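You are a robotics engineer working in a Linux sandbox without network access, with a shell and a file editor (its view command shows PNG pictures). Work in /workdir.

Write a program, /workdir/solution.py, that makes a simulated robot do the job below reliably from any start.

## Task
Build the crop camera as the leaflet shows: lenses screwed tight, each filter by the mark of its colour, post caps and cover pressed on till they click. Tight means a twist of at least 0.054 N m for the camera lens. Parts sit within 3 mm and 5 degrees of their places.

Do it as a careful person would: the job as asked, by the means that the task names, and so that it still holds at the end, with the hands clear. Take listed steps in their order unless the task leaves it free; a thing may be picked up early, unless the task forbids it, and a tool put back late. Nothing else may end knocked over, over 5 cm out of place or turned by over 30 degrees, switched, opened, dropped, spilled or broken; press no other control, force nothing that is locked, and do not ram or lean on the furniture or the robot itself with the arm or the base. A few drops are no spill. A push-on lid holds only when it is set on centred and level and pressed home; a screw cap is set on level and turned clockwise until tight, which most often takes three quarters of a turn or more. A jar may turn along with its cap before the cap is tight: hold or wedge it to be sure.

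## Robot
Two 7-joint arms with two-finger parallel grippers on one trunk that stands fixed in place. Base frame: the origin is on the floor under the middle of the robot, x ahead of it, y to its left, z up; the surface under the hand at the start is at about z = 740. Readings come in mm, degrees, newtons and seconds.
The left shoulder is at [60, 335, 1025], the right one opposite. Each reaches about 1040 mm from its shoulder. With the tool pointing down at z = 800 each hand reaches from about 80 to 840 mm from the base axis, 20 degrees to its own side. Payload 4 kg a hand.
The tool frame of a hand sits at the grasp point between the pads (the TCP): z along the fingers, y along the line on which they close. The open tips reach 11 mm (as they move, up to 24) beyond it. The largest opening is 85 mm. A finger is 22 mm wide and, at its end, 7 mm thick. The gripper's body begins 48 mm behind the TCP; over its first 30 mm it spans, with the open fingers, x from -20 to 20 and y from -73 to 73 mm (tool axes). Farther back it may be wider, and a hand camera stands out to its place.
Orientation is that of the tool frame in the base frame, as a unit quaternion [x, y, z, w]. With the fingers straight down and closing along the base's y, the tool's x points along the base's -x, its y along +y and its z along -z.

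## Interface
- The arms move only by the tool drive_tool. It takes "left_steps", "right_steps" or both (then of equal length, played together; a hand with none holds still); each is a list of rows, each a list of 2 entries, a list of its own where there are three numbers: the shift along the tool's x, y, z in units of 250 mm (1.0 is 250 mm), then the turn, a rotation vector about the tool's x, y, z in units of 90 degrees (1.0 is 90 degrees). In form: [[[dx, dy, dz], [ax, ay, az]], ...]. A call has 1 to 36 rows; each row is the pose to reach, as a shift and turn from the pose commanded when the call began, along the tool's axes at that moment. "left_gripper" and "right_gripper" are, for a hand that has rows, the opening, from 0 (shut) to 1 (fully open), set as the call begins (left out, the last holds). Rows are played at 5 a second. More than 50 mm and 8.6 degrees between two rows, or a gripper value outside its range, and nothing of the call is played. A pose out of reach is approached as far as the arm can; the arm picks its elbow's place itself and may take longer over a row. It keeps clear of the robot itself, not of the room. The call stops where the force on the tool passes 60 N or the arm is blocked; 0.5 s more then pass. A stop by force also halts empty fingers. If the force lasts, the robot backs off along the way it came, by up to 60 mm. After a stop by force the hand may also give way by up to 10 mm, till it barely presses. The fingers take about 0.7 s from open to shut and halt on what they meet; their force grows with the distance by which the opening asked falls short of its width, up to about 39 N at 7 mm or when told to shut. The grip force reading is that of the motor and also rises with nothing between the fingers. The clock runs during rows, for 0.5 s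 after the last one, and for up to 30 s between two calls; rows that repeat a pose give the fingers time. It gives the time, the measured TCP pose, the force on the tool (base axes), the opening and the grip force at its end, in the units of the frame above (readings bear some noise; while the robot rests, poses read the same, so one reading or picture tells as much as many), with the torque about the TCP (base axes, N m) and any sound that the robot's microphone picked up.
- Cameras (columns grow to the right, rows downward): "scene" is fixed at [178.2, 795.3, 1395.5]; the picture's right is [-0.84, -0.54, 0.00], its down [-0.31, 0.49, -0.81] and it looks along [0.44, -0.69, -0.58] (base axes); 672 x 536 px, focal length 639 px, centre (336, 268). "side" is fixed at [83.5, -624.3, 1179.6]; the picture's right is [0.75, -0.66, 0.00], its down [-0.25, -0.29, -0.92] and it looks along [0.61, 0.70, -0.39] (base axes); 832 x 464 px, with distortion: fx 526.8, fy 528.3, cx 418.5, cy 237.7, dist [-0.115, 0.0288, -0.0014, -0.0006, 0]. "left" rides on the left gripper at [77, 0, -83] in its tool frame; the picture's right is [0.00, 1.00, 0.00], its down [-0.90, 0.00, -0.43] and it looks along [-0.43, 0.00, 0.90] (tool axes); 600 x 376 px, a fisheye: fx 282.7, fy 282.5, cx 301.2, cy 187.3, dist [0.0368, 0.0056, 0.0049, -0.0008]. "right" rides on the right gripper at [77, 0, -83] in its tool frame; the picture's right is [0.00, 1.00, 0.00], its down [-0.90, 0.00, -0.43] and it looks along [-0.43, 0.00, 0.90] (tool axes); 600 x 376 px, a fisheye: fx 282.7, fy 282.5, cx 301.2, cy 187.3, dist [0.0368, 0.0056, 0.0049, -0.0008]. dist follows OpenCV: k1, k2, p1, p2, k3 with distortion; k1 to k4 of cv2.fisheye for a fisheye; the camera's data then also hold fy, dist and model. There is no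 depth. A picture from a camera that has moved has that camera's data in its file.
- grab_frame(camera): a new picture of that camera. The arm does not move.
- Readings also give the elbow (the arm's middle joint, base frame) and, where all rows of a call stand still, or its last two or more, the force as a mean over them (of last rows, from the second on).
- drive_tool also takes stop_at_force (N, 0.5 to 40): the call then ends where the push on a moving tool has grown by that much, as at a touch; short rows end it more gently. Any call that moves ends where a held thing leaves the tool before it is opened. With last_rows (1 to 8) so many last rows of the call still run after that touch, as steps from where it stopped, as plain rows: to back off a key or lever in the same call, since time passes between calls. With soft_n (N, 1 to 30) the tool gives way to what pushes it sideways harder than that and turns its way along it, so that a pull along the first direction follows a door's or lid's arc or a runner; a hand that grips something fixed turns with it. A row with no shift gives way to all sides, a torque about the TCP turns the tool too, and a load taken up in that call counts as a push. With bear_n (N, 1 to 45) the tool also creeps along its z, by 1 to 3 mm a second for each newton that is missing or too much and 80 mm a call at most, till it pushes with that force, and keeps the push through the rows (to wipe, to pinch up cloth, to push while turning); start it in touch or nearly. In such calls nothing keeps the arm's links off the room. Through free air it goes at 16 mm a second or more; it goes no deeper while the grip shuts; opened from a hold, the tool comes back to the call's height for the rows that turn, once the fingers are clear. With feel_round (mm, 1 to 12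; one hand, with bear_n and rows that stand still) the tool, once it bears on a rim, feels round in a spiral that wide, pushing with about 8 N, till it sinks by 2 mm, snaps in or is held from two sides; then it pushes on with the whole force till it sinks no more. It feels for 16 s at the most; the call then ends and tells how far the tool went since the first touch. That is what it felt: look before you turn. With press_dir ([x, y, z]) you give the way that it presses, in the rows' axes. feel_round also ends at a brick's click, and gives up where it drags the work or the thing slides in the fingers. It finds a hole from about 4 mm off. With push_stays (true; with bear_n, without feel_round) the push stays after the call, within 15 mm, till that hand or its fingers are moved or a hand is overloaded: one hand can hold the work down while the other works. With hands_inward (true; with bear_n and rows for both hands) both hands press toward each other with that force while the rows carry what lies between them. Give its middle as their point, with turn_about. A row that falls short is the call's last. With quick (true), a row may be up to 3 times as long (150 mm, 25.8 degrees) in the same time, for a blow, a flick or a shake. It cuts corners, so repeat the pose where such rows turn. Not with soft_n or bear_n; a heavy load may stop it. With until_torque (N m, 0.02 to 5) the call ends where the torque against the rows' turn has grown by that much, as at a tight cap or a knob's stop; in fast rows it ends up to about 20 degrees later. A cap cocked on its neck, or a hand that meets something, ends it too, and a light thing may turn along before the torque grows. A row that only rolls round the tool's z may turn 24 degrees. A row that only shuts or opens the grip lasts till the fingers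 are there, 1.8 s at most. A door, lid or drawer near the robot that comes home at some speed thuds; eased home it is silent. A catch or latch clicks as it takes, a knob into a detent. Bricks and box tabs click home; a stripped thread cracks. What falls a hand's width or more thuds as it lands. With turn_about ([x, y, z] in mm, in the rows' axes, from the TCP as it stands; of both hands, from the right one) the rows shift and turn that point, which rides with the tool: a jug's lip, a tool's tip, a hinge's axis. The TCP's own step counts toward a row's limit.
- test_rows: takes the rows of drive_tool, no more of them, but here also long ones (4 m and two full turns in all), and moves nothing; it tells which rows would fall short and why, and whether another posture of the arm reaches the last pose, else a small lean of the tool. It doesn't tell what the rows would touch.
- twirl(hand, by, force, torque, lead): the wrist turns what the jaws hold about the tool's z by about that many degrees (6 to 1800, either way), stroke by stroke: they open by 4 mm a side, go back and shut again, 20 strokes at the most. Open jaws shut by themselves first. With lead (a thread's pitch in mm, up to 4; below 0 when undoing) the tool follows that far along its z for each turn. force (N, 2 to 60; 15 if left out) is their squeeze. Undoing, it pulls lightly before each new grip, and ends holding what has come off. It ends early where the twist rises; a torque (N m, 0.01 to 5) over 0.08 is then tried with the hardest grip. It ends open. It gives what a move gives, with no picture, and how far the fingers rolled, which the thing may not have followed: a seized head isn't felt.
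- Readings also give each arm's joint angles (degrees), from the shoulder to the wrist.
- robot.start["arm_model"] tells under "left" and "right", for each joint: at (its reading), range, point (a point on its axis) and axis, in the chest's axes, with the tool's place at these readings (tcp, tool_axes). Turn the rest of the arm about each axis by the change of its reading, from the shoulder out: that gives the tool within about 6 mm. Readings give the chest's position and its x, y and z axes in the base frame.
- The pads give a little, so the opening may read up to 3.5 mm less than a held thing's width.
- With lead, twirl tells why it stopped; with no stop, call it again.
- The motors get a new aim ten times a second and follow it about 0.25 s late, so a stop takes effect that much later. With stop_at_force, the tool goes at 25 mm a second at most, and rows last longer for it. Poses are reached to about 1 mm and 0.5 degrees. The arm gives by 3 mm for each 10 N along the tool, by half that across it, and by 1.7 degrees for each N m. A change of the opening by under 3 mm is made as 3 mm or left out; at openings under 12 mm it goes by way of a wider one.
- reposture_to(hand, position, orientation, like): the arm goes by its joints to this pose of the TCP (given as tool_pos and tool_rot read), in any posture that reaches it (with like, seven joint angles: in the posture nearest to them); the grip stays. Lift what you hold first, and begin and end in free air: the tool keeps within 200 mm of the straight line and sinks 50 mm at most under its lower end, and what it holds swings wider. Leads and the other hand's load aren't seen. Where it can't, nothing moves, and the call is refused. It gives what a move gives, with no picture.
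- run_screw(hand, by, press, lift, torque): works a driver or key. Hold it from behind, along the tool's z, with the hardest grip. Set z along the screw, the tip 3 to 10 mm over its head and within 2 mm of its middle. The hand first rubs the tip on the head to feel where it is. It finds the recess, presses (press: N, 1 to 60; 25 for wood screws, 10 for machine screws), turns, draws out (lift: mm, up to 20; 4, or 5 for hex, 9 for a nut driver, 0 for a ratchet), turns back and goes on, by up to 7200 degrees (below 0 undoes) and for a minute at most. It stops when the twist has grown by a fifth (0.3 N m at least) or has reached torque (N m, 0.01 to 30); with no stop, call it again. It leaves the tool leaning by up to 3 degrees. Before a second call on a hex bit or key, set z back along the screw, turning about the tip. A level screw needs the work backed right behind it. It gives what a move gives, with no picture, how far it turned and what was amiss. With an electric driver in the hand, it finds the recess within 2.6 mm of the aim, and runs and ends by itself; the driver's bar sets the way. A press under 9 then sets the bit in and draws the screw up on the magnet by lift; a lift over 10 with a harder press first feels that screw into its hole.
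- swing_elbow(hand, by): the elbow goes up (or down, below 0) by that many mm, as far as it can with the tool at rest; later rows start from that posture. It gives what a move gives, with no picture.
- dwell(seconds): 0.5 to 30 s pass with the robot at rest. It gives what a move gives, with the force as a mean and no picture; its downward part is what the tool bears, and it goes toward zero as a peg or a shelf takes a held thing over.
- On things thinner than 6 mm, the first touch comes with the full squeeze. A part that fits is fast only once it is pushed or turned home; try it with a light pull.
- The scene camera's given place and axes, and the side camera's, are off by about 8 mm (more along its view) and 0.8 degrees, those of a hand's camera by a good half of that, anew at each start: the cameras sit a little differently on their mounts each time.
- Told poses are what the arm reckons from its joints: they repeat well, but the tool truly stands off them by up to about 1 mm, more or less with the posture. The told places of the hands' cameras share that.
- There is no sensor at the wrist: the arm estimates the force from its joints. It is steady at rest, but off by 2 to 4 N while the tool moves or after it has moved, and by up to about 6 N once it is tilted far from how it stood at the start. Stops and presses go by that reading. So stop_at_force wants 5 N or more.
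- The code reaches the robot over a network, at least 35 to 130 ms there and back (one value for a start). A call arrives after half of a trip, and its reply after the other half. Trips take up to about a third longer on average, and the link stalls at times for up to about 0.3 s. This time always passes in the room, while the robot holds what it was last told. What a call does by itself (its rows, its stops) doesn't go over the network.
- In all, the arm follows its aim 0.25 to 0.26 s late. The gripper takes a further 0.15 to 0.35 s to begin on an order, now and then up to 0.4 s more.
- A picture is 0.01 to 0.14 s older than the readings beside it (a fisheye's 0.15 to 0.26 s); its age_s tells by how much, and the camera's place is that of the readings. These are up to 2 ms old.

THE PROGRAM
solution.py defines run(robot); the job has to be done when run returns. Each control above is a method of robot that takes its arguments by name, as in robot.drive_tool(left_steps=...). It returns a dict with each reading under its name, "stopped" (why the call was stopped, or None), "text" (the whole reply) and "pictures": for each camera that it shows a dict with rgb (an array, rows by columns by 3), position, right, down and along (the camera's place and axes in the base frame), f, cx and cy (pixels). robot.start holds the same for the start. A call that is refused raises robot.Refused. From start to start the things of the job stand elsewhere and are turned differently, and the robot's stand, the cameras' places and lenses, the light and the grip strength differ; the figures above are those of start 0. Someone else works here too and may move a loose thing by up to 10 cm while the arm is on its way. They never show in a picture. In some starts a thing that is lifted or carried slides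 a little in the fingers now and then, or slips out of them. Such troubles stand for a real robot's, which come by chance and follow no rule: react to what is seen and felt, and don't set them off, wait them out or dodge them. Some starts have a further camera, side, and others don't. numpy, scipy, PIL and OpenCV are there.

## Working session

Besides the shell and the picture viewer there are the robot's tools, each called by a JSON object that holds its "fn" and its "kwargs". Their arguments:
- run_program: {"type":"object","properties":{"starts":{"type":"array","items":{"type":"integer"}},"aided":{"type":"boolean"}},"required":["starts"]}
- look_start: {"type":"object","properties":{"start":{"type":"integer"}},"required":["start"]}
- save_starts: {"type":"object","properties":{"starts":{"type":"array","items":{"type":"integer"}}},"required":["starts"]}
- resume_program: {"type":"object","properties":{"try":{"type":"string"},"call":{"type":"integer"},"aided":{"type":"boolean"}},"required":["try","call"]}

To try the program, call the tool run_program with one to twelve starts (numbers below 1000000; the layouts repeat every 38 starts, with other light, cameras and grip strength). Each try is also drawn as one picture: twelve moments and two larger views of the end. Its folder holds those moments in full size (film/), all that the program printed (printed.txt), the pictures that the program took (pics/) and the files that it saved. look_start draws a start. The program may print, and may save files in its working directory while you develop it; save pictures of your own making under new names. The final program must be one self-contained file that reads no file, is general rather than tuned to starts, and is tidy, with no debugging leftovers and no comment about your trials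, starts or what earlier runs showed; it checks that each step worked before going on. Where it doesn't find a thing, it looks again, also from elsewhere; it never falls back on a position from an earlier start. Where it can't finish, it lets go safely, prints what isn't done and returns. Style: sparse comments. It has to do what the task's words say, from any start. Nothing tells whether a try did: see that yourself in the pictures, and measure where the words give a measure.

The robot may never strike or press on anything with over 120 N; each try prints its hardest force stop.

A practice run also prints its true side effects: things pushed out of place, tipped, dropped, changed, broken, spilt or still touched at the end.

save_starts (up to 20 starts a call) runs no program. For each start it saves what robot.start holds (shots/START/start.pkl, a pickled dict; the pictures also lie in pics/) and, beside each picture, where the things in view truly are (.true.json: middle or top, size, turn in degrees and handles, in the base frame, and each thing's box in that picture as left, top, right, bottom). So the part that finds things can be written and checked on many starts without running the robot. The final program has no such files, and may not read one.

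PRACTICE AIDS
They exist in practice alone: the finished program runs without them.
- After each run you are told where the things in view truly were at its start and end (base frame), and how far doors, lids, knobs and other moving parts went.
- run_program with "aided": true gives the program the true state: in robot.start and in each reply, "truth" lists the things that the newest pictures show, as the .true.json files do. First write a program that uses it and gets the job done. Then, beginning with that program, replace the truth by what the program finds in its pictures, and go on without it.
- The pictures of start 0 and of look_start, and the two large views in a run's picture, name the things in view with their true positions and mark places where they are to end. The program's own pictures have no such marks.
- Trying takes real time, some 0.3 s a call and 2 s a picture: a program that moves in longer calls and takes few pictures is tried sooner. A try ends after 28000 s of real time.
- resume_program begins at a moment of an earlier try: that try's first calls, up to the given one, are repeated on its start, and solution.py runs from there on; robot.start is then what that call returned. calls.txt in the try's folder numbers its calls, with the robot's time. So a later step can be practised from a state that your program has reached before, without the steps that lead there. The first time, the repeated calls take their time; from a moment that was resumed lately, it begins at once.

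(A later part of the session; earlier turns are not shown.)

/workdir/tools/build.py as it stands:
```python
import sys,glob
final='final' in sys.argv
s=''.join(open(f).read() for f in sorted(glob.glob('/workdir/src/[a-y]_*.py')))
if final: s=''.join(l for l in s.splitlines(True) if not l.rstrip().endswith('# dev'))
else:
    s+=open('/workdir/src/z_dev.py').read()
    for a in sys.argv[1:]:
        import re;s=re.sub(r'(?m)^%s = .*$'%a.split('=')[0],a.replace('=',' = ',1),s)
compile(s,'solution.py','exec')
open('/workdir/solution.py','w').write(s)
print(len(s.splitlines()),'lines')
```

```bash
cd /workdir && cat src/c_find.py
```

```text
# ---------------------------------------------------------------- finding things

Peak = namedtuple("Peak", "place yaw score")
Sighting = namedtuple("Sighting", "camera pose weights")


class Chart:
    """A level grid on which pictures are laid out as seen from above."""

    def __init__(self, low, high, cell):
        self.cell = cell
        self.grid = np.dstack(np.meshgrid(*(np.arange(a, b, cell) for a, b in zip(low, high)), indexing="ij"))

    def layers(self, views, hidden, tint, height):
        """For each view: +1 where it shows the tint, -1 where another, 0 where it cannot tell."""
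        points = np.dstack([self.grid, np.full(self.grid.shape[:2], height)])
        for view in views:
            labels = sample(view.labels_without(hidden), view.pixels(points))
            steepness = (view.pose[2, 3] - height) / norm(points - spot(view.pose))
            seen = (labels != UNSEEN) & (steepness > 0.42)
            yield np.float32(np.where(labels & tint, 1, -1) * seen), steepness ** 4 * seen

    def blend(self, views, hidden, tint, height):
        signs, weights = np.array(list(self.layers(views, hidden, tint, height))).swapaxes(0, 1)
        return np.float32((signs * weights).sum(0) / (weights.sum(0) + 1e-3))

    def stencil(self, patches, yaw):
        """A filter made of rectangles or discs (length, width, offset, weight), each lying on the last."""
        reach = int(max(np.hypot(p[0] / 2, p[1] / 2 + abs(p[2])) for p in patches) / self.cell) + 1
        steps = np.arange(-reach, reach + 1) * self.cell
        u, v = np.moveaxis(np.dstack(np.meshgrid(steps, steps, indexing="ij")) @ turn(Z * yaw)[:2, :2], 2, 0)
        zones = np.zeros(u.shape, int)
        for zone, (length, width, offset, _) in enumerate(patches, 1):
            inside = (abs(u) < length / 2) & (abs(v - offset) < width / 2) if width else np.hypot(u, v) < length / 2
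            zones[inside] = zone
        return np.float32(sum(p[3] * (zones == k) / (zones == k).sum() for k, p in enumerate(patches, 1)))

    def peaks(self, layers, patches, yaws, allowed, least, spacing, most):
        """The best matches of a stencil."""
        best, best_yaw = np.full(self.grid.shape[:2], -9.0), np.zeros(self.grid.shape[:2])
        for layer, yaw in product(layers, yaws):
            score = cv2.filter2D(layer, -1, self.stencil(patches, yaw), borderType=cv2.BORDER_CONSTANT)
            best_yaw[score > best] = yaw
            best = np.maximum(best, score)
        best[~allowed(self.grid).reshape(best.shape)] = -9
        found = []
        while best.max() > least and len(found) < most:
            cell = np.unravel_index(best.argmax(), best.shape)
            found.append(Peak(self.grid[cell], best_yaw[cell], best[cell]))
            best[norm(self.grid - self.grid[cell]) < spacing] = -9
        return found


BENCH_AREA = ((150, -750), (1120, 750))


def nearest_views(views, thing, count):
    """The views that show a thing most fully and from nearest by."""
    def merit(view):
        return view.share_seen(thing) ** 2 / norm(thing.position - spot(view.pose))
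    return [view for view in sorted(views, key=merit, reverse=True)[:count] if merit(view) > 0] or views[:1]


def surest(things):
    return sorted(things, key=lambda thing: -thing.quality)


def best_of(guesses, views, *arguments):
    return surest(refine(guess, views, *arguments) for guess in guesses)[0]


def distinct(thing, others):
    """Whether a find is more than a second sighting of one of the others."""
    return all(norm(thing.position - other.position) > 13 for other in others if other.shape is thing.shape)


def slide_home(thing, views, others):
    """A long thing's edges and holes also match when it is shifted lengthwise: finds the shift that matches best."""
    guesses = [Thing(thing.shape, thing.pose @ shift(x, 0, 0)) for x in range(-48, 49, 8)]
    best = best_of(guesses, views, (4, 2, 1, 0.5, 0.5, 1), others, 4, thing.pose[:3, :3])
    return best if best.quality > thing.quality + 0.04 else thing


def table_top(views):
    """A test for whether places lie on the table."""
    chart = Chart(*BENCH_AREA, 8)
    blue = cv2.morphologyEx(np.uint8(chart.blend(views, (), BLUE, TABLE) > 0.5), cv2.MORPH_OPEN, np.ones((5, 5)))
    corners = cv2.convexHull(np.float32(chart.grid[blue > 0]))[:, 0]
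    inward = unit(np.roll(corners, -1, 0) - corners)[:, ::-1] * [-1, 1]
    return lambda places: (places @ inward.T - (corners * inward).sum(1)).min(-1) > 25


def find_leaflet(views):
    chart = Chart(*BENCH_AREA, 6)
    patches = ((480, 150, 35, -0.6), (420, 110, 55, 1))
    ahead = lambda places: (places[..., 0] > 450) & (places[..., 0] < 980) & (abs(places[..., 1]) < 550)
    peaks = chart.peaks([chart.blend(views, (), ANY & ~BLUE & ~WOOD, TABLE + 3)], patches, range(-135, -44, 3),
                        ahead, 1.0, 60, 1)
    for place, yaw, _ in peaks:
        guess = Thing(LEAFLET, shift(place, TABLE + 2) @ turn(Z * yaw) @ turn(X * LEAN))
        return refine(guess, views, (12, 12, 0.5, 1, 1, 3), reach=10)


def frame_stencil(shape):
    return [(shape.length + 24, shape.width + 24, 0, -0.5), (shape.length, shape.width, 0, 1)]


def find_long(shape, views, others, allowed, area):
    """The best match, if any, for one of the big things."""
    chart = Chart(*area, 3)
    hidden = [t for t in others if t.shape not in (JIG, TRAY) and (t.shape.tint & shape.tint or t.shape is LEAFLET)]
    if shape is TRAY:
        hidden += [t for t in others if t.shape in (JIG, BOARD, MOUNT)]
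    layer = chart.blend(views, hidden, shape.tint, TABLE + (40 if shape is COVER else 7))
    found = []
    for place, yaw, _ in chart.peaks([layer], frame_stencil(shape), range(0, 180, 5), allowed, 0.55, 70, 3):
        guess = resting(shape, place, turn(Z * yaw))
        chosen = nearest_views(views, guess, 3)
        if shape in (BOARD, MOUNT):
            found.append(settle_long(guess.moved(shift(Z * 5)), chosen, others))
        else:
            guesses = [guess] + [Thing(shape, guess.pose @ turn(Z * 90))] * (shape is TRAY)
            found.append(best_of(guesses, chosen, (8, 8, 0.3, 0.1, 0.1, 4), others, 9))
        found[-1] = slide_home(found[-1], chosen, others)
    return surest(thing for thing in found if thing.quality > 0.3)[:1]


def settle_long(guess, views, others):
    """Fits a board or mount that may lie propped on something, and finds the board's marked side."""
    level = at(guess.position, turn(Z * heading(guess.pose[:, 0])))
    guesses = [guess.pose] + [level @ turn(X * roll) for roll in (-28, 0, 28)]
    best = best_of([Thing(guess.shape, pose) for pose in guesses], views, (8, 8, 6, 15, 5, 4), others, 8, level[:3, :3])
    best = flat_or_propped(best, views, others)
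    if best.shape is BOARD:
        turned = Thing(BOARD, best.pose @ turn(Z * 180), best.quality)
        best = max(best, turned, key=lambda board: read_marks(board, views)[1:].sum())
    return best


def flat_or_propped(found, views, others):
    """A long part is taken to lie flat, unless it fits clearly better as it was found."""
    under = floors(found.hull[:, :2], others)
    flat = resting(found.shape, found.position[:2], turn(Z * heading(found.pose[:, 0])), np.median(under))
    flat = refine(flat, views, (4, 4, 0.3, 0.2, 0.1, 2), others, 4, flat.pose[:3, :3])
    if flat.quality > found.quality - 0.1 * (np.ptp(under) < 2):
        return flat
    return found.moved(shift(Z * max(TABLE - found.hull[:, 2].min(), 0)))


def read_marks(board, views):
    """How much of each band colour (rows) shows at each of the board's marks (columns)."""
    patch = np.array([[(port + x, y, 1) for x in range(-6, 7, 2) for y in (-19, -18, -17)] for port in PORTS])
    labels = np.hstack([sample(view.labels, view.pixels(apply(board.pose, patch))) for view in views])
    tints = [tint | WOOD * (tint == YELLOW) for tint in BANDS.values()]
    return np.array([((labels & tint) > 0).mean(1) for tint in tints])


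def floors(places, things):
    """The height of whatever lies at each of the places."""
    tops = np.full(len(places), TABLE)
    for thing in (t for t in things if t.shape in (JIG, TRAY, RACK, BOARD, BACK, MOUNT)):
        local = inverse(thing.pose)
        depths = thing.shape.entries(apply(local, np.r_[places[0], 5000]), apply(local, lifted(places, TABLE)))
        tops = np.maximum(tops, TABLE - depths.min(1))
    return tops


def coverage(thing, views):
    """The share of a part that shows its colour."""
    points = apply(thing.pose, 0.8 * thing.shape.hull)
    labels = np.hstack([sample(view.labels, view.pixels(points)) for view in views])
    return ((labels & thing.shape.tint) > 0).sum() / max((labels != UNSEEN).sum(), len(points) / 2)


def facing(thing, view):
    """From 1, where a picture shows a small part's top square on, to -1 for its underside."""
    return unit(spot(view.pose) - thing.position) @ thing.pose[:3, 2] * view.share_seen(thing)


def colour_at(thing, view, points):
    """The brightness and the blueness at some points of a part."""
    rgb = sample(view.rgb, view.pixels(apply(thing.pose, points)), True)
    return np.median(rgb.mean(1)), np.percentile((rgb[:, 2] - rgb[:, 0]) / (rgb.mean(1) + 10), 55)


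def end_signs(thing, view):
    """Signs of whether a small part is the other way round: how well each shows, and its verdict from 0 to 1."""
    shape, side = thing.shape, facing(thing, view)
    circle = rim(rod(2, 0, 0, ANY), 0.5)[0]
    (inner, blueness), (outer, _) = (colour_at(thing, view, lifted(circle * radius, np.copysign(shape.top, side)))
                                     for radius in {LENS: (3.5, 7.5), CAP: (1, 5)}.get(shape, (8.2, 11)))
    # Caps and filters are hollow underneath; a lens has blue glass on top and a grey thread below.
    if shape is not LENS:
        return [(abs(side) * 4 - 1, np.sign(side) * (0.72 - inner / (outer + 1)) / 0.15)]
    signs = [(side * 4 - 1, (0.16 - blueness) / 0.08)]
    eye = apply(inverse(thing.pose), spot(view.pose))
    thread = np.vstack([lifted(5.5 * circle[angle(circle, eye[:2]) < 45], z) for z in range(-10, -6)])
    thread = thread[LENS.entries(eye, thread)[:, 0] > 0]
    if stance(thing.pose) and len(thread) > 4 and view.share_seen(thing) > 0.9:
        level, blueness = colour_at(thing, view, thread)
        signs.append((1, max((abs(blueness) - 0.2) / 0.1, (40 - level) / 6, (level - 135) / 15)))
    return signs


def likeness(thing, views):
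    """A factor for how well a small part's colour and ends show where they should."""
    weights, verdicts = np.clip([sign for view in views for sign in end_signs(thing, view)], 0, 1).T
    return min(1, coverage(thing, views) / 0.7) ** 2 * (1 - 0.6 * weights @ verdicts / max(weights.sum(), 1))


def turned_over(thing):
    middle = sum(thing.shape.solids[0][4:6]) / 2
    return Thing(thing.shape, thing.pose @ shift(Z * middle) @ turn(X * 180) @ shift(Z * -middle))


def refine_small(thing, views, others, reach=4):
    """Fits a small part, keeping it as level as it is."""
    lean = abs(wrap(4 * angle(thing.pose[:3, 2], Z))) / 4
    give = 0.3 if lean < 2 else 5
    found = refine(thing, views, (5, 5, give / 5 + 0.2, give, give, 20), others, reach)
    found.quality *= likeness(found, views)
    if found.shape is not LENS or stance(found.pose):
        depth = found.overlap([other for other in others if not other.shape.round])
        found.quality *= np.clip((9.5 - depth) / 8, 0.6, 1)
    return found


def rack_places(things):
    return [Thing(LENS, rack.pose @ shift(x, 0, 4.5)) for rack in things if rack.shape is RACK for x in RACK_HOLES]


def settle_small(shape, place, views, others):
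    """Fits a small round part that may stand, lie, or lean on something."""
    around = rim(rod(2 * shape.radius, 0, 0, ANY), 4.0)[0]
    floor, *steps = floors(np.vstack([place, place + around]), others)
    lying = [turn(Z * yaw) @ turn(Y * 90) for yaw in range(0, 360, 30)]
    stances = [(attitude, 0.05 * (shape is not LENS)) for attitude in lying]
    stances += [(np.eye(4), 0.05 * (shape is LENS)), (turn(X * 180), 0.05)]
    if max(steps) > floor + 3:
        uphill = unit(np.r_[around[steps > floor + 3].mean(0), 0])
        stances += [(turn(np.cross(uphill, Z) * 16) @ attitude, doubt + 0.05) for attitude, doubt in stances
                    if not 0.01 < abs(attitude[:3, 2] @ uphill) < 0.6]
    guesses = [(resting(shape, place, attitude, floor), doubt) for attitude, doubt in stances]
    guesses += [(lens, -0.1) for lens in rack_places(others) if shape is LENS and norm(lens.position[:2] - place) < 8]
    fits = [(refine_small(guess, views, others, 5), doubt) for guess, doubt in guesses]
    finalists = sorted(fits, key=lambda pair: pair[1] - pair[0].quality)[:3]
    finalists += [(turned_over(thing), doubt) for thing, doubt in finalists if stance(thing.pose) == 1]
    return max(((refine_small(thing, views, others), doubt) for thing, doubt in finalists),
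               key=lambda pair: pair[0].quality - pair[1])[0]


def find_small(shape, views, others, allowed, count, area):
    """Up to count parts of one of the small kinds, the surest first."""
    found = []
    for guess in rack_places(others) if shape is LENS else ():
        chosen = nearest_views(views, guess, 2)
        if coverage(guess, chosen) > 0.55 and distinct(guess, others):
            found.append(refine_small(guess, chosen, others, 2))
    chart = Chart(*area, 2)
    hidden = [t for t in others + found if t.shape not in (JIG, TRAY) and (t.shape is not RACK or shape is LENS)]
    layers = [np.maximum(layer, 0) for layer, _ in chart.layers(views, hidden, shape.tint, TABLE + 9)]
    patches = ((shape.width + 22, 0, 0, -0.6), (shape.width + 12, 0, 0, 0), (shape.width, 0, 0, 1))
    for place, _, _ in chart.peaks(layers, patches, [0], allowed, 0.3, 22, count + 4):
        chosen = nearest_views(views, resting(shape, place, np.eye(4)), 2)
        thing = settle_small(shape, middle_of(shape, place, chosen, hidden), chosen, others)
        if distinct(thing, found + others):
            found.append(thing)
    return surest(thing for thing in found if thing.quality > 0.25)[:count]


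def middle_of(shape, place, views, hidden):
    """The middle of the patch of a small part's colour about a place."""
    chart = Chart(place - 24, place + 24, 1)
    weight = np.maximum(chart.blend(views, hidden, shape.tint, TABLE + 9), 0) + 1e-6
    for _ in range(3):
        near = weight * (norm(chart.grid - place) < shape.radius + 2)
        place = np.average(chart.grid.reshape(-1, 2), 0, near.ravel())
    return place


def find_perched(shape, views, others, frame):
    """The part of that kind, if any, that has come to rest on top of the work, at whatever slant."""
    if shape.round:
        starts = [frame @ shift(x, y, 0) for x in range(-105, 106, 7) for y in range(-28, 29, 7)]
        attitudes = [np.eye(4), turn(X * 180)] + [turn(Z * yaw) @ turn(Y * 90) for yaw in range(0, 360, 45)]
    else:
        chart = Chart(spot(frame)[:2] - 240, spot(frame)[:2] + 240, 3)
        layer = chart.blend(views, [t for t in others if t.shape is LEAFLET], shape.tint, frame[2, 3] + 40 + shape.top)
        close = lambda places: (abs(apply(inverse(frame), lifted(places.reshape(-1, 2), 0))[:, :2]) < (150, 75)).all(1)
        peaks = chart.peaks([layer], frame_stencil(shape), range(0, 180, 5), close, 0.4, 14, 4)
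        starts = [shift(place, 0) @ turn(Z * yaw) for place, yaw, _ in peaks]
        attitudes = [turn(Y * pitch) @ turn(X * roll) for pitch in (-10, 0, 10) for roll in range(-40, 41, 20)]
    poses = np.array([start @ attitude for start in starts for attitude in attitudes]).reshape(-1, 4, 4)
    poses[:, 2, 3] -= Terrain(others).headroom(poses, shape.cloud[::5] * (0.85, 0.85, 1), 0)
    seats = [frame @ shift(x, 0, SEATS[shape][0]) for x in (POSTS if shape is CAP else PORTS if shape.round else [0])]
    sunken = shift(Z * -20) @ poses if shape is COVER else ()
    guesses = [guess for guess in (Thing(shape, pose) for pose in (*poses, *seats, *sunken))
               if coverage(guess, views) > 0.5 and (not shape.round or likeness(guess, views) > 0.6)]
    slack = (4, 4, 3, 10, 10, 15) if shape.round else (8, 8, 8, 12, 6, 4)
    fits = surest(refine(guess, views, slack, others, 5) for guess in guesses)
    found = [remeasure(thing, views, others) for thing in [thing for thing in fits if distinct(thing, others)][:6]]
    least = 0.5 if shape is LENS else 0.42
    return surest(thing for thing in found if thing.quality > least and distinct(thing, others))[:1]


def remeasure(thing, views, others):
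    """A thing's pose from new pictures, starting from where it was."""
    shape = thing.shape
    if shape.round:
        kept = refine_small(thing, views, others)
        if kept.quality > 0.65 and kept.pose[2, 2] > 0.99:
            return kept
        fresh = settle_small(shape, kept.position[:2], views, others)
        return fresh if fresh.quality > kept.quality + 0.03 else kept
    if shape in LEAD:
        found = refine(thing, views, (4, 4, 3, 6, 2, 2), others, 5, thing.pose[:3, :3])
        return flat_or_propped(slide_home(found, views, others), views, others)
    return refine(thing, views, (4, 4, 0.5, 0.2, 0.2, 2), others, 5, thing.pose[:3, :3])


def evidence(thing, view, others):
    """How well a picture bears out that a thing is where it is thought to be."""
    quality = fit([thing], [view], np.ones(6), others, 2.5).quality
    return quality * min(1, coverage(thing, [view]) / 0.6) ** 2 if thing.shape.round else quality


def find_load(guess, view, others):
    """Where a held part is; it may have slid down or swung between the pads."""
    axes, pads = view.tool[:3, :3], view.tool @ shift(Z * 18)
    if guess.shape.round:
        best = refine(guess, [view], (0.7, 0.3, 0.5, 0.2, 0.3, 0.2), others, 3, axes)
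        lower = [guess.moved(shift(Z * -drop)) for drop in (0, 4, 8)]
        slid = best_of(lower, [view], (0.3, 0.3, 3, 0.2, 0.2, 0.2), others, 3)
        plain = guess.position[2] - slid.position[2] > 2.5 and slid.quality > max(best.quality, 0.3)
        return slid if plain else best
    askew = misfit(guess.shape, inverse(view.tool) @ guess.pose) > 4
    slack = np.array([2, 0.3, 1, 2 if askew else 0.3, 4, 1])
    best = refine(guess, [view], slack, others, 3, axes)
    if best.quality < 0.45:
        slides = [shift(axes @ (X * x)) for x in (-6, 6)] + [shift(Z * -6)]
        for motion in slides + [pads @ turn(Y * swung) @ inverse(pads) for swung in (6, -6, 14, -14, 28, -28)]:
            other = refine(guess.moved(motion), [view], 2 * slack, others, 4, axes)
            best = other if other.quality > max(best.quality + 0.1, 0.45) else best
    return best


def on_jig(pose):
    """The pose, made level and brought to the height of the jig's plate."""
    return shift(spot(pose)[:2], TABLE - JIG.bottom) @ turn(Z * heading(pose[:, 0]))


def sight_jig(view, jig):
    """The jig's pose in the frame of a camera, or None if the picture does not show it well."""
    fits = []
    for offset in sorted(product(range(-18, 19, 9), repeat=2), key=np.linalg.norm):
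        start = shift(*offset, 0) @ jig.pose
        fits.append((fit([Thing(JIG, start), Thing(BACK, start)], [view], (6, 6, 6, 0.5, 0.5, 1), reach=8), start))
        if fits[-1][0].quality > 0.68 or fits[-1][0].count < 100:
            break
    result, start = max(fits, key=lambda pair: pair[0].quality)
    spread = np.linalg.inv(result.information + np.diag([1e-3] * 6 + [10]))[:6, :6] + np.diag([0.5] * 3 + [0.01] * 3)
    if result.quality > 0.55 and result.count > 100:
        return Sighting(view.told, inverse(view.pose) @ result.motion @ start, inverse(np.linalg.cholesky(spread)))


def find_jig(views, allowed):
    """Roughly where the jig is, from cameras that are not yet calibrated."""
    chart = Chart(*BENCH_AREA, 3)
    layer, patches = chart.blend(views, (), WOOD, TABLE + 7), frame_stencil(JIG) + [(196, 50, 0, -0.3)]
    for place, yaw, _ in chart.peaks([layer], patches, range(0, 180, 5), allowed, 0.45, 40, 4):
        guess = resting(JIG, place, turn(Z * (yaw + 180 * (turn(Z * yaw)[:2, 1] @ place < 0))))
        for sighting in filter(None, (sight_jig(view, guess) for view in nearest_views(views, guess, 3))):
            return Thing(JIG, on_jig(sighting.camera @ sighting.pose))
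    raise Trouble("the jig is not found")


def camera_offset(views, jig):
    """How a camera really sits on its mount, and where the jig is, from several views of the jig."""
    sightings = [sighting for sighting in (sight_jig(view, jig) for view in views) if sighting]
    if len(sightings) < 3:
        raise Trouble("the jig is not seen well enough")

    def unpack(x):
        return shift(x[:3]) @ turn(x[3:6]), on_jig(at(jig.position + (*x[6:8], 0), turn(Z * x[8]) @ jig.pose))

    def misfit(x):
        offset, pose = unpack(x)
        seen = [(told @ offset @ sighting, scale) for told, sighting, scale in sightings]
        errors = [scale @ np.r_[spot(one) - spot(pose), turn_of(one @ inverse(pose))] for one, scale in seen]
        return np.r_[np.ravel(errors), x[:3] / 5, x[3:6] / 0.5]

    offset, pose = unpack(least_squares(misfit, np.zeros(9), loss="soft_l1").x)
    return offset, Thing(JIG, pose)
```

```bash
cd /workdir && cat src/e_plan.py; cat tools/dv.py tools/ed.py tools/lg.sh tools/ev.sh; python3 tools/build.py
```

```text
# ---------------------------------------------------------------- planning

Grasp = namedtuple("Grasp", "cost arm pose width opening")
Hold = namedtuple("Hold", "frame contact width cost yaws rolls")
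Goals = namedtuple("Goals", "poses costs seated")

PITCHES = (0, 8, -8, 15, -15, 22, -22, 30, -30, 35, -35, 40, -40, 50, 55, 60)


def opening_for(width):
    return min(85, round(width) + (10 if width < 40 else 18))


def holds(part):
    """Where the pads can take a part; in each frame, y is the line on which they close."""
    shape, axis = part.shape, part.pose[:3, 2]

    def frame(position, along):
        across = unit(np.cross(Z, along))
        pose = shift(position)
        pose[:3, :3] = np.c_[along, across, np.cross(along, across)]
        return pose

    def patch(xs, zs, width):
        return np.array([(x, y, z) for y in (-width / 2, width / 2) for x in xs for z in zs], float)

    if shape.round:
        body = shape.solids[0]
        middle = apply(part.pose, Z * (body.top + body.bottom) / 2)
        line = np.linspace(-1, 1, 7) * ((body.top - body.bottom) / 2 - 1.5)
        if abs(axis[2]) > 0.7:
            upright = at(middle, swing(Z, axis * np.sign(axis[2])))
            return [Hold(upright, patch([0], line, 0), shape.width, 0, range(0, 360, 15), [0])]
        ends = frame(part.position + Z * 2.4, unit(np.cross(axis, Z)))
        return [Hold(frame(middle, axis), patch(line, [0], 0), shape.width, 0, (0, 180), (0, 8, -8, 16, -16)),
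                Hold(ends, patch((-3, 0, 3), (-1, 1, 2.5), 0), shape.top - shape.bottom, 2, (0, 180), [0])]
    stations, height, levels = {
        BOARD: ([0], 5, (-3, -1, 1, 3)),
        MOUNT: ([25, -25, 38, -38, 55, -55, 75, -75], 0, (-3, -1, 1, 3)),
        COVER: ([0, 25, -25, 50, -50, 75, -75], 8, (-6, 0, 6, 12))}[shape]
    own = float(np.degrees(np.arcsin(part.pose[2, 1])))
    rolls = sorted({0, -own, *(sign * roll - own for roll in (6, 12, 18, 24) for sign in (1, -1))})
    found = [Hold(part.pose @ shift(x, 0, height), patch((-6, 0, 6), levels, shape.width), shape.width,
                  abs(x) / 40, (0, 180), rolls) for x in stations]
    sockets = [part.pose @ shift(0, y, 6) @ turn(Z * 90) for y in (-18.5, 18.5) if shape is BOARD]
    return found + [Hold(socket, patch((-2, 2), (-2, 0, 2), 18), 18, 5, (0, 180), [0]) for socket in sockets]


def misfit(shape, held):
    """How far a part, held at this pose in the tool frame, is from lying flat between the pads."""
    return abs(90 - angle(held[:3, 2], Y)) if shape.round else 90 - abs(90 - angle(held[:3, 1], Y))


def settled(shape, held, flush=False):
    """A part's pose in the tool frame once the pads have centred it and, if they can, turned it flat."""
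    error, pads = misfit(shape, held), shift(0, 0, 18)
    if error < (9 if shape.round else 30 if flush else 2):
        axis = held[:3, 2 if shape.round else 1]
        held = pads @ swing(axis, axis * (1, 0, 1) if shape.round else Y * np.sign(axis[1])) @ inverse(pads) @ held
    across = Y if shape.round else held[:3, 1]
    return shift(Y * ((spot(pads) - spot(held)) @ across) / across[1]) @ held if shape.round or error < 30 else held


def stance(poses):
    """0: upright, 1: lying, 2: upside down."""
    return np.digitize(angle(poses[..., :3, 2], Z), (45, 135))


def lying(part):
    return part.shape.round and stance(part.pose) == 1


def seat_goals(shape, seat):
    turns = range(0, 360, 10) if shape.round else (0,) if shape is BOARD else (0, 180)
    return Goals(np.array([seat @ turn(Z * yaw) for yaw in turns]), np.zeros(len(turns)), True)


def table_goals(part, terrain, on_table, arms):
    """Free places where a part may be put down for a fresh grip; the nearer to upright, the better."""
    shape = part.shape
    attitudes = [(np.eye(4), 0), (turn(Z * 15), 0), (part.pose, 9 if shape.round else 2)]
    attitudes += [(turn(Y * 90) @ turn(Z * roll), 0) for roll in range(0, 360, 15) if shape.round]
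    stances = np.array([resting(shape, (0, 0), turn(Z * yaw) @ attitude).pose
                        for attitude, _ in attitudes for yaw in range(0, 360, 30)])
    stances[stance(stances) == 1, 2, 3] += 2.5
    stance_costs = (np.repeat([cost for _, cost in attitudes], 12) + 11 * stance(stances)
                    + 25 * part.handled * (stance(stances) >= stance(part.pose)))
    places = np.array(list(product(range(340, 700, 30), range(-420, 421, 30))), float)
    places = places[on_table(places + (0, shape.radius)) & on_table(places - (shape.radius, 0))
                    & on_table(places - (0, shape.radius))]
    favourite = (550, np.clip(part.position[1], -120, 120)) if shape.round else (470, 0)
    poses, costs = [], []
    for place in sorted(places, key=lambda place: norm((place - favourite) * (1, 0.7))):
        moved = shift(place, 0) @ stances
        if any(norm(place - spot(other[0])[:2]) < 45 for other in poses) or terrain.headroom(
                moved[0], np.zeros((1, 3)), 32, False) < -shape.bottom - 1:
            continue
        cost = stance_costs + len(costs) / 4 + later_strain(moved, arms)
        free = np.isfinite(cost) & (terrain.headroom(moved, shape.hull, 32, False) > -1)
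        if free.any():
            poses.append(moved[free])
            costs.append(cost[free])
        if len(poses) == 8:
            break
    if not poses:
        raise Trouble("no free place on the table")
    return Goals(np.vstack(poses), np.hstack(costs), False)


def later_strain(stances, arms):
    """A lying part will have to be taken aslant, from its top end."""
    slanted = np.array([down(yaw, 40) for yaw in heading(stances[:, :3, 2])])
    poses = at(spot(stances) - 18 * slanted[:, :3, 2], slanted)
    return np.where(abs(stances[:, 2, 2]) < 0.7, np.min([arm.strain(poses) for arm in arms], 0), 0)


def choose_goal(arm, shape, held, width, goals, terrain, start, limit=np.inf, leeway=0.0):
    """The cheapest of the goals for a part held so: its cost and the part's pose there."""
    best = np.inf, None
    if goals.seated and misfit(shape, held) > 9:
        return best
    width = round(width)
    opening = width + (6 if width < 40 else 12)
    tools = shift(Z * leeway) @ goals.poses @ inverse(held)
    tilt = angle(tools[:, :3, 2], -Z)
    costs = goals.costs + (tilt / 33) ** 2
    fine = np.flatnonzero((tilt < 80) & (costs < limit))
    fine = fine[clears_table(tools[fine], width, opening)]
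    hover = shift(Z * (LEAD[shape] + 22 if goals.seated else 20)) @ tools[fine]
    costs[fine] += arm.strain(tools[fine]) + arm.strain(hover) + abs(arm.twist(hover) - arm.twist(start)) / 200
    fine = fine[costs[fine].argsort()]
    for batch in np.array_split(fine, len(fine) // 40 + 1):
        if not len(batch) or costs[batch[0]] >= min(best[0], limit):
            break
        totals = costs[batch] + terrain.crowding(tools[batch], width, opening)
        if totals.min() < best[0]:
            best = totals.min(), goals.poses[batch[totals.argmin()]]
    return best


def choose_grasp(arms, part, goals, terrain, preference):
    """The best way to take a part so that it can also be brought to one of the goals."""
    options = []
    for number, hold in enumerate(holds(part)):
        width = round(hold.width)
        tip, opening = fingertip(width), opening_for(width)
        keys = list(product(hold.yaws, PITCHES, hold.rolls))
        attitudes = hold.frame @ np.array([down(*key) for key in keys])
        offsets = np.array([(x, 0, tip - depth) for x in (0, 3, -3, 6, -6) for depth in (0, 1.5, 3, 4.5, 6, 7.5, 10)])
        poses = (attitudes[:, None] @ np.array([shift(-offset) for offset in offsets])).reshape(-1, 4, 4)
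        contact = apply(inverse(poses) @ hold.frame, hold.contact)
        grip = np.clip(np.minimum(11 - abs(contact[..., 0]), tip - contact[..., 2]) / 3, 0, 1)
        grip = grip.reshape(len(poses), 2, -1).mean(2).min(1)
        askew = np.degrees(np.arccos(np.minimum(abs(poses[:, :3, 1] @ hold.frame[:3, 1]), 1))) * (not part.shape.round)
        tilt, roll = angle(poses[:, :3, 2], -Z), np.degrees(np.arcsin(abs(poses[:, 2, 1])))
        base = (hold.cost + np.where(grip > 0.3, 6 * (1 - grip), np.inf) + tilt / 35 + (tilt / 45) ** 2
                + roll / 10 + askew / 3 + np.tile(abs(offsets[:, 0]), len(keys)) / 12)
        strains = [arm.strain(poses) + arm.strain(raised(poses, 50)) + preference(arm, poses) for arm in arms]
        fine = np.isfinite(base + np.min(strains, 0)) & clears_table(poses, width, opening)
        base[~fine] = np.inf
        base[fine] += terrain.crowding(poses[fine], width, opening)
        fine &= np.isfinite(base)
        base[fine] += terrain.crowding(raised(poses[fine], 12), opening, opening)
        for arm, strain in zip(arms, strains):
            for k in np.flatnonzero(np.isfinite(base + strain)):
                alike = keys[k // len(offsets)][len(hold.yaws) > 2:]
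                options.append((Grasp(base[k] + strain[k], arm, poses[k], width, opening),
                                (arm, number, alike, k % len(offsets))))
    best, tried = Grasp(np.inf, *[None] * 4), set()
    for grasp, kind in sorted(options, key=lambda option: option[0].cost):
        limit = best.cost - grasp.cost - 0.5
        if goals.costs.min() > limit or len(tried) > 1200:
            break
        if kind not in tried:
            tried.add(kind)
            held = settled(part.shape, inverse(grasp.pose) @ part.pose)
            cost, _ = choose_goal(grasp.arm, part.shape, held, grasp.width, goals, terrain, grasp.pose, limit)
            best = grasp._replace(cost=grasp.cost + cost) if cost < limit else best
    return best
import sys,pickle,glob,time,json
import numpy as np,cv2
np.set_printoptions(precision=2,suppress=True,linewidth=200)
import os
for _f in sorted(glob.glob('/workdir/src/[a-y]_*.py')): exec(compile(open(_f).read(),_f,'exec'))
def save(f,im): cv2.imwrite(f,np.ascontiguousarray(im[...,::-1]))
def tile(ims,cols):
    h=max(i.shape[0] for i in ims);w=max(i.shape[1] for i in ims);W=np.zeros((h*((len(ims)+cols-1)//cols),w*cols,3),np.uint8)
    for k,i in enumerate(ims): W[k//cols*h:k//cols*h+i.shape[0],k%cols*w:k%cols*w+i.shape[1]]=i
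    return W
COL={0:(0,0,0),BLUE:(60,110,200),DARK:(45,45,45),GREY:(125,125,125),WHITE:(255,255,255),WOOD:(160,120,70),GREEN:(0,200,0),RED:(255,0,0),PURPLE:(170,0,255),YELLOW:(255,255,0),ORANGE:(255,140,0),OTHER:(0,255,255)}
def labim(l):
    im=np.zeros(l.shape+(3,),np.uint8)
    for k,c in COL.items(): im[l==k]=c
    return im
def mkview(s,off=np.eye(4)):
    T=np.eye(4);T[:3,:3]=s['R'];T[:3,3]=s['p']
    return View(s['pic'],T,s['op'],off)
def overlay(view,things,others=(),size=300,pad=10,text='',gamma=0.75,full=False):
    pts,*rest=view.outline(things,others)
    allp=view.pixels(np.vstack([t.hull for t in things]))
    lo=np.maximum(allp.min(0)-pad,0);hi=np.minimum(allp.max(0)+pad,[600,376])
    if full: lo,hi=np.zeros(2),np.array([600,376.])
    ext=np.maximum(hi-lo,10);sz=np.array([size,size] if np.isscalar(size) else size);sc=(sz/ext).min();lo=(lo+hi)/2-sz/sc/2
    im=cv2.warpAffine(np.clip(view.rgb,0,255),np.array([[1/sc,0,lo[0]],[0,1/sc,lo[1]]]),tuple(int(v) for v in sz),flags=cv2.INTER_CUBIC|cv2.WARP_INVERSE_MAP)
    im=((np.clip(im,0,255)/255)**gamma*255).astype(np.uint8)
    if len(pts):
        n,o,tr=view.find_edges(pts,*rest,1.5)
        for p,e,t in zip(view.pixels(pts),o,tr):
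            cv2.circle(im,tuple(np.round((p-lo)*sc).astype(int)),1,(255,0,0) if t<0.1 or abs(e)>0.9 else (0,255,0) if t>0.5 else (255,255,0),-1)
    cv2.putText(im,text,(2,11),0,0.4,(255,255,255),1)
    return im
def sub(f,a,b,n=1):
    f='/workdir/src/'+f if '/' not in f else f
    s=open(f).read(); assert s.count(a)>=1,(f,a); assert n==0 or s.count(a)==1,('many',f,a); open(f,'w').write(s.replace(a,b))
def between(f,a,b,new):
    f='/workdir/src/'+f if '/' not in f else f
    s=open(f).read(); i=s.index(a); j=s.index(b,i+1) if b else len(s); open(f,'w').write(s[:i]+new+s[j:])
#!/bin/bash
# lg.sh run from to : compact log between call numbers
awk -v a=$2 -v b=$3 '/^#/{n=substr($1,2)+0} n>=a && n<=b' /workdir/runs/$1/log.txt | grep -v "^      <" | grep -v "^    stock" | sed -e 's/ q  *$//' -e 's/ q  \[/ [/' -e 's/<jig q0.00 [^|]*|/</' -e 's/stopped in row/stop/' -e 's/ (\(left\|right\) hand)//' | cut -c1-${4:-190}
#!/bin/bash
for d in /workdir/runs/$1*; do echo "== $(basename $d) $(tail -1 $d/log.txt | sed -e "s/'//g" -e 's/TROUBLE //g' -e 's/the //g' -e 's/; commanded pose is now measured one//g' -e 's/ arm: stopped in row [0-9]* (\(left\|right\) hand)//g' -e 's/real [0-9]* //' | cut -c5-${2:-900})"; done
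2036 lines
```

{"fn": "run_program", "kwargs": {"starts": [1004,1007], "aided": true}}

```text
start 1004: the program ran to its end; ended at 945 s after 503 calls; force stops 0; side effects: none; picture: runs/024_start1004/film.png
truly, at the start (base frame, mm): four-sensor board middle [552.0, 489.0, 756.0], turned 72.0 degrees; lens mount middle [719.0, 188.0, 745.0], turned -103.0 degrees; band filter middle [473.0, -205.0, 746.0], turned 52.0 degrees; band filter middle [450.0, 38.0, 746.0], turned 34.0 degrees; band filter middle [488.0, -148.0, 746.0], turned 89.0 degrees; band filter middle [430.0, -74.0, 746.0], turned -108.0 degrees; camera lens middle [602.0, -1.0, 749.0], turned -135.0 degrees; camera lens middle [610.0, -103.0, 754.0], turned -90.0 degrees; camera lens middle [557.0, -100.0, 749.0], turned 151.0 degrees; camera lens middle [610.0, -193.0, 754.0], turned -90.0 degrees; post cap middle [434.0, 145.0, 747.0], turned -124.0 degrees; post cap middle [469.0, 106.0, 747.0], turned -135.0 degrees; camera cover middle [721.0, -80.0, 762.0], turned -77.0 degrees; camera back middle [610.0, 150.0, 767.0], turned -90.0 degrees
truly, at the end (base frame, mm): four-sensor board middle [610.0, 150.0, 770.0], turned -90.0 degrees; lens mount middle [611.0, 150.0, 772.0], turned -90.0 degrees; band filter middle [610.0, 206.0, 791.0], turned 61.0 degrees; band filter middle [611.0, 168.0, 791.0], turned 54.0 degrees; band filter middle [611.0, 130.0, 791.0], turned 88.0 degrees; band filter middle [611.0, 92.0, 791.0], turned -118.0 degrees; camera lens middle [611.0, 93.0, 782.0], turned 179.0 degrees; camera lens middle [611.0, 207.0, 782.0], turned -58.0 degrees; camera lens middle [611.0, 131.0, 782.0], turned 171.0 degrees; camera lens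 middle [611.0, 169.0, 782.0], turned -50.0 degrees; post cap middle [610.0, 64.0, 784.0], turned -119.0 degrees; post cap middle [610.0, 236.0, 784.0], turned -114.0 degrees; camera cover middle [610.0, 150.0, 779.0], turned -90.0 degrees

start 1007: the program ran to its end; ended at 875 s after 464 calls; force stops 0; side effects: none; picture: runs/024_start1007/film.png
truly, at the start (base frame, mm): four-sensor board middle [641.0, 338.0, 756.0], turned -102.0 degrees; lens mount middle [498.0, 284.0, 745.0], turned 59.0 degrees; band filter middle [502.0, -159.0, 746.0], turned 36.0 degrees; band filter middle [719.0, -196.0, 746.0], turned -72.0 degrees; band filter middle [658.0, -417.0, 746.0], turned 47.0 degrees; band filter middle [495.0, -254.0, 746.0], turned 139.0 degrees; camera lens middle [566.0, -65.0, 749.0], turned -166.0 degrees; camera lens middle [660.0, -253.0, 754.0], turned -90.0 degrees; camera lens middle [660.0, -298.0, 754.0], turned -90.0 degrees; camera lens middle [616.0, -199.0, 749.0], turned -48.0 degrees; post cap middle [513.0, 67.0, 747.0], turned -82.0 degrees; post cap middle [523.0, 124.0, 747.0], turned -59.0 degrees; camera cover middle [825.0, -304.0, 762.0], turned -64.0 degrees; camera back middle [660.0, 0.0, 767.0], turned -90.0 degrees
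truly, at the end (base frame, mm): four-sensor board middle [660.0, -1.0, 770.0], turned -90.0 degrees; lens mount middle [660.0, -1.0, 772.0], turned 90.0 degrees; band filter middle [660.0, 56.0, 791.0], turned -82.0 degrees; band filter middle [660.0, 19.0, 791.0], turned -24.0 degrees; band filter middle [660.0, -19.0, 791.0], turned 118.0 degrees; band filter middle [660.0, -58.0, 791.0], turned 148.0 degrees; camera lens middle [660.0, -58.0, 782.0], turned -88.0 degrees; camera lens middle [660.0, 18.0, 782.0], turned -69.0 degrees; camera lens middle [660.0, 56.0, 782.0], turned -159.0 degrees; camera lens middle [660.0, -20.0, 782.0], turned -80.0 degrees; post cap middle [660.0, 86.0, 784.0], turned -72.0 degrees; post cap middle [660.0, -86.0, 784.0], turned -57.0 degrees; camera cover middle [660.0, 0.0, 779.0], turned 90.0 degrees
```

```bash
cd /workdir && sed -n 500,540p runs/023_start1004/calls.txt | tr '\n' ';'; echo; ls runs/023_start1004/pics/*.png | tail -28 | xargs -n1 basename | tr '\n' ' '; cat runs/023_start1004/pics/630_left.json; python3 - <<'E'
import cv2,glob,numpy as np
fs=sorted(glob.glob('runs/023_start1004/pics/*.png'))[-20:]
ims=[]
for f in fs:
    im=cv2.imread(f);im=cv2.resize(im,(400,251),interpolation=cv2.INTER_AREA);cv2.putText(im,f.split('/')[-1],(2,14),0,0.5,(0,255,255),1);ims.append(im)
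cv2.imwrite('v/a.png',np.vstack([np.hstack(ims[i:i+4]) for i in range(0,20,4)]))
E
```

```text
500 931.8 s drive_tool;501 933.2 s drive_tool;502 934.6 s drive_tool;503 936.0 s drive_tool;504 937.4 s drive_tool;505 938.9 s drive_tool;506 940.2 s drive_tool;507 941.6 s drive_tool;508 943.9 s drive_tool;509 945.0 s drive_tool;510 946.7 s drive_tool;511 946.8 s grab_frame;512 950.6 s drive_tool;513 950.8 s grab_frame;514 960.2 s drive_tool;515 968.9 s drive_tool;516 969.0 s grab_frame;517 976.3 s drive_tool;518 976.4 s grab_frame;519 978.4 s drive_tool;520 979.4 s drive_tool;521 981.6 s drive_tool;522 983.3 s drive_tool;523 985.3 s drive_tool;524 985.4 s grab_frame;525 986.9 s drive_tool;526 987.0 s grab_frame;527 988.7 s drive_tool;528 988.8 s grab_frame;529 990.3 s drive_tool;530 996.2 s drive_tool;531 997.4 s drive_tool;532 999.1 s drive_tool;533 1001.4 s drive_tool;534 1001.5 s grab_frame;535 1003.0 s drive_tool;536 1006.3 s drive_tool;537 1007.6 s drive_tool;538 1009.0 s drive_tool;539 1010.5 s drive_tool;540 1011.9 s drive_tool;
497_left.png 499_left.png 502_left.png 508_left.png 511_left.png 513_left.png 519_left.png 522_left.png 524_left.png 531_left.png 562_left.png 564_left.png 567_left.png 569_left.png 575_left.png 577_left.png 579_left.png 586_left.png 614_left.png 617_left.png 620_left.png 622_left.png 628_left.png 630_left.png 632_left.png 638_left.png 667_left.png 669_left.png {"position": [611.5, 223.4, 944.4], "right": [1.0, -0.0086, -0.0063], "down": [-0.0051, -0.9026, 0.4305], "along": [-0.0093, -0.4305, -0.9025], "f": 282.7, "cx": 301.2, "cy": 187.3, "fy": 282.5, "dist": [0.0368, 0.0056, 0.0049, -0.0008], "model": "fisheye", "age_s": 0.165}
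```

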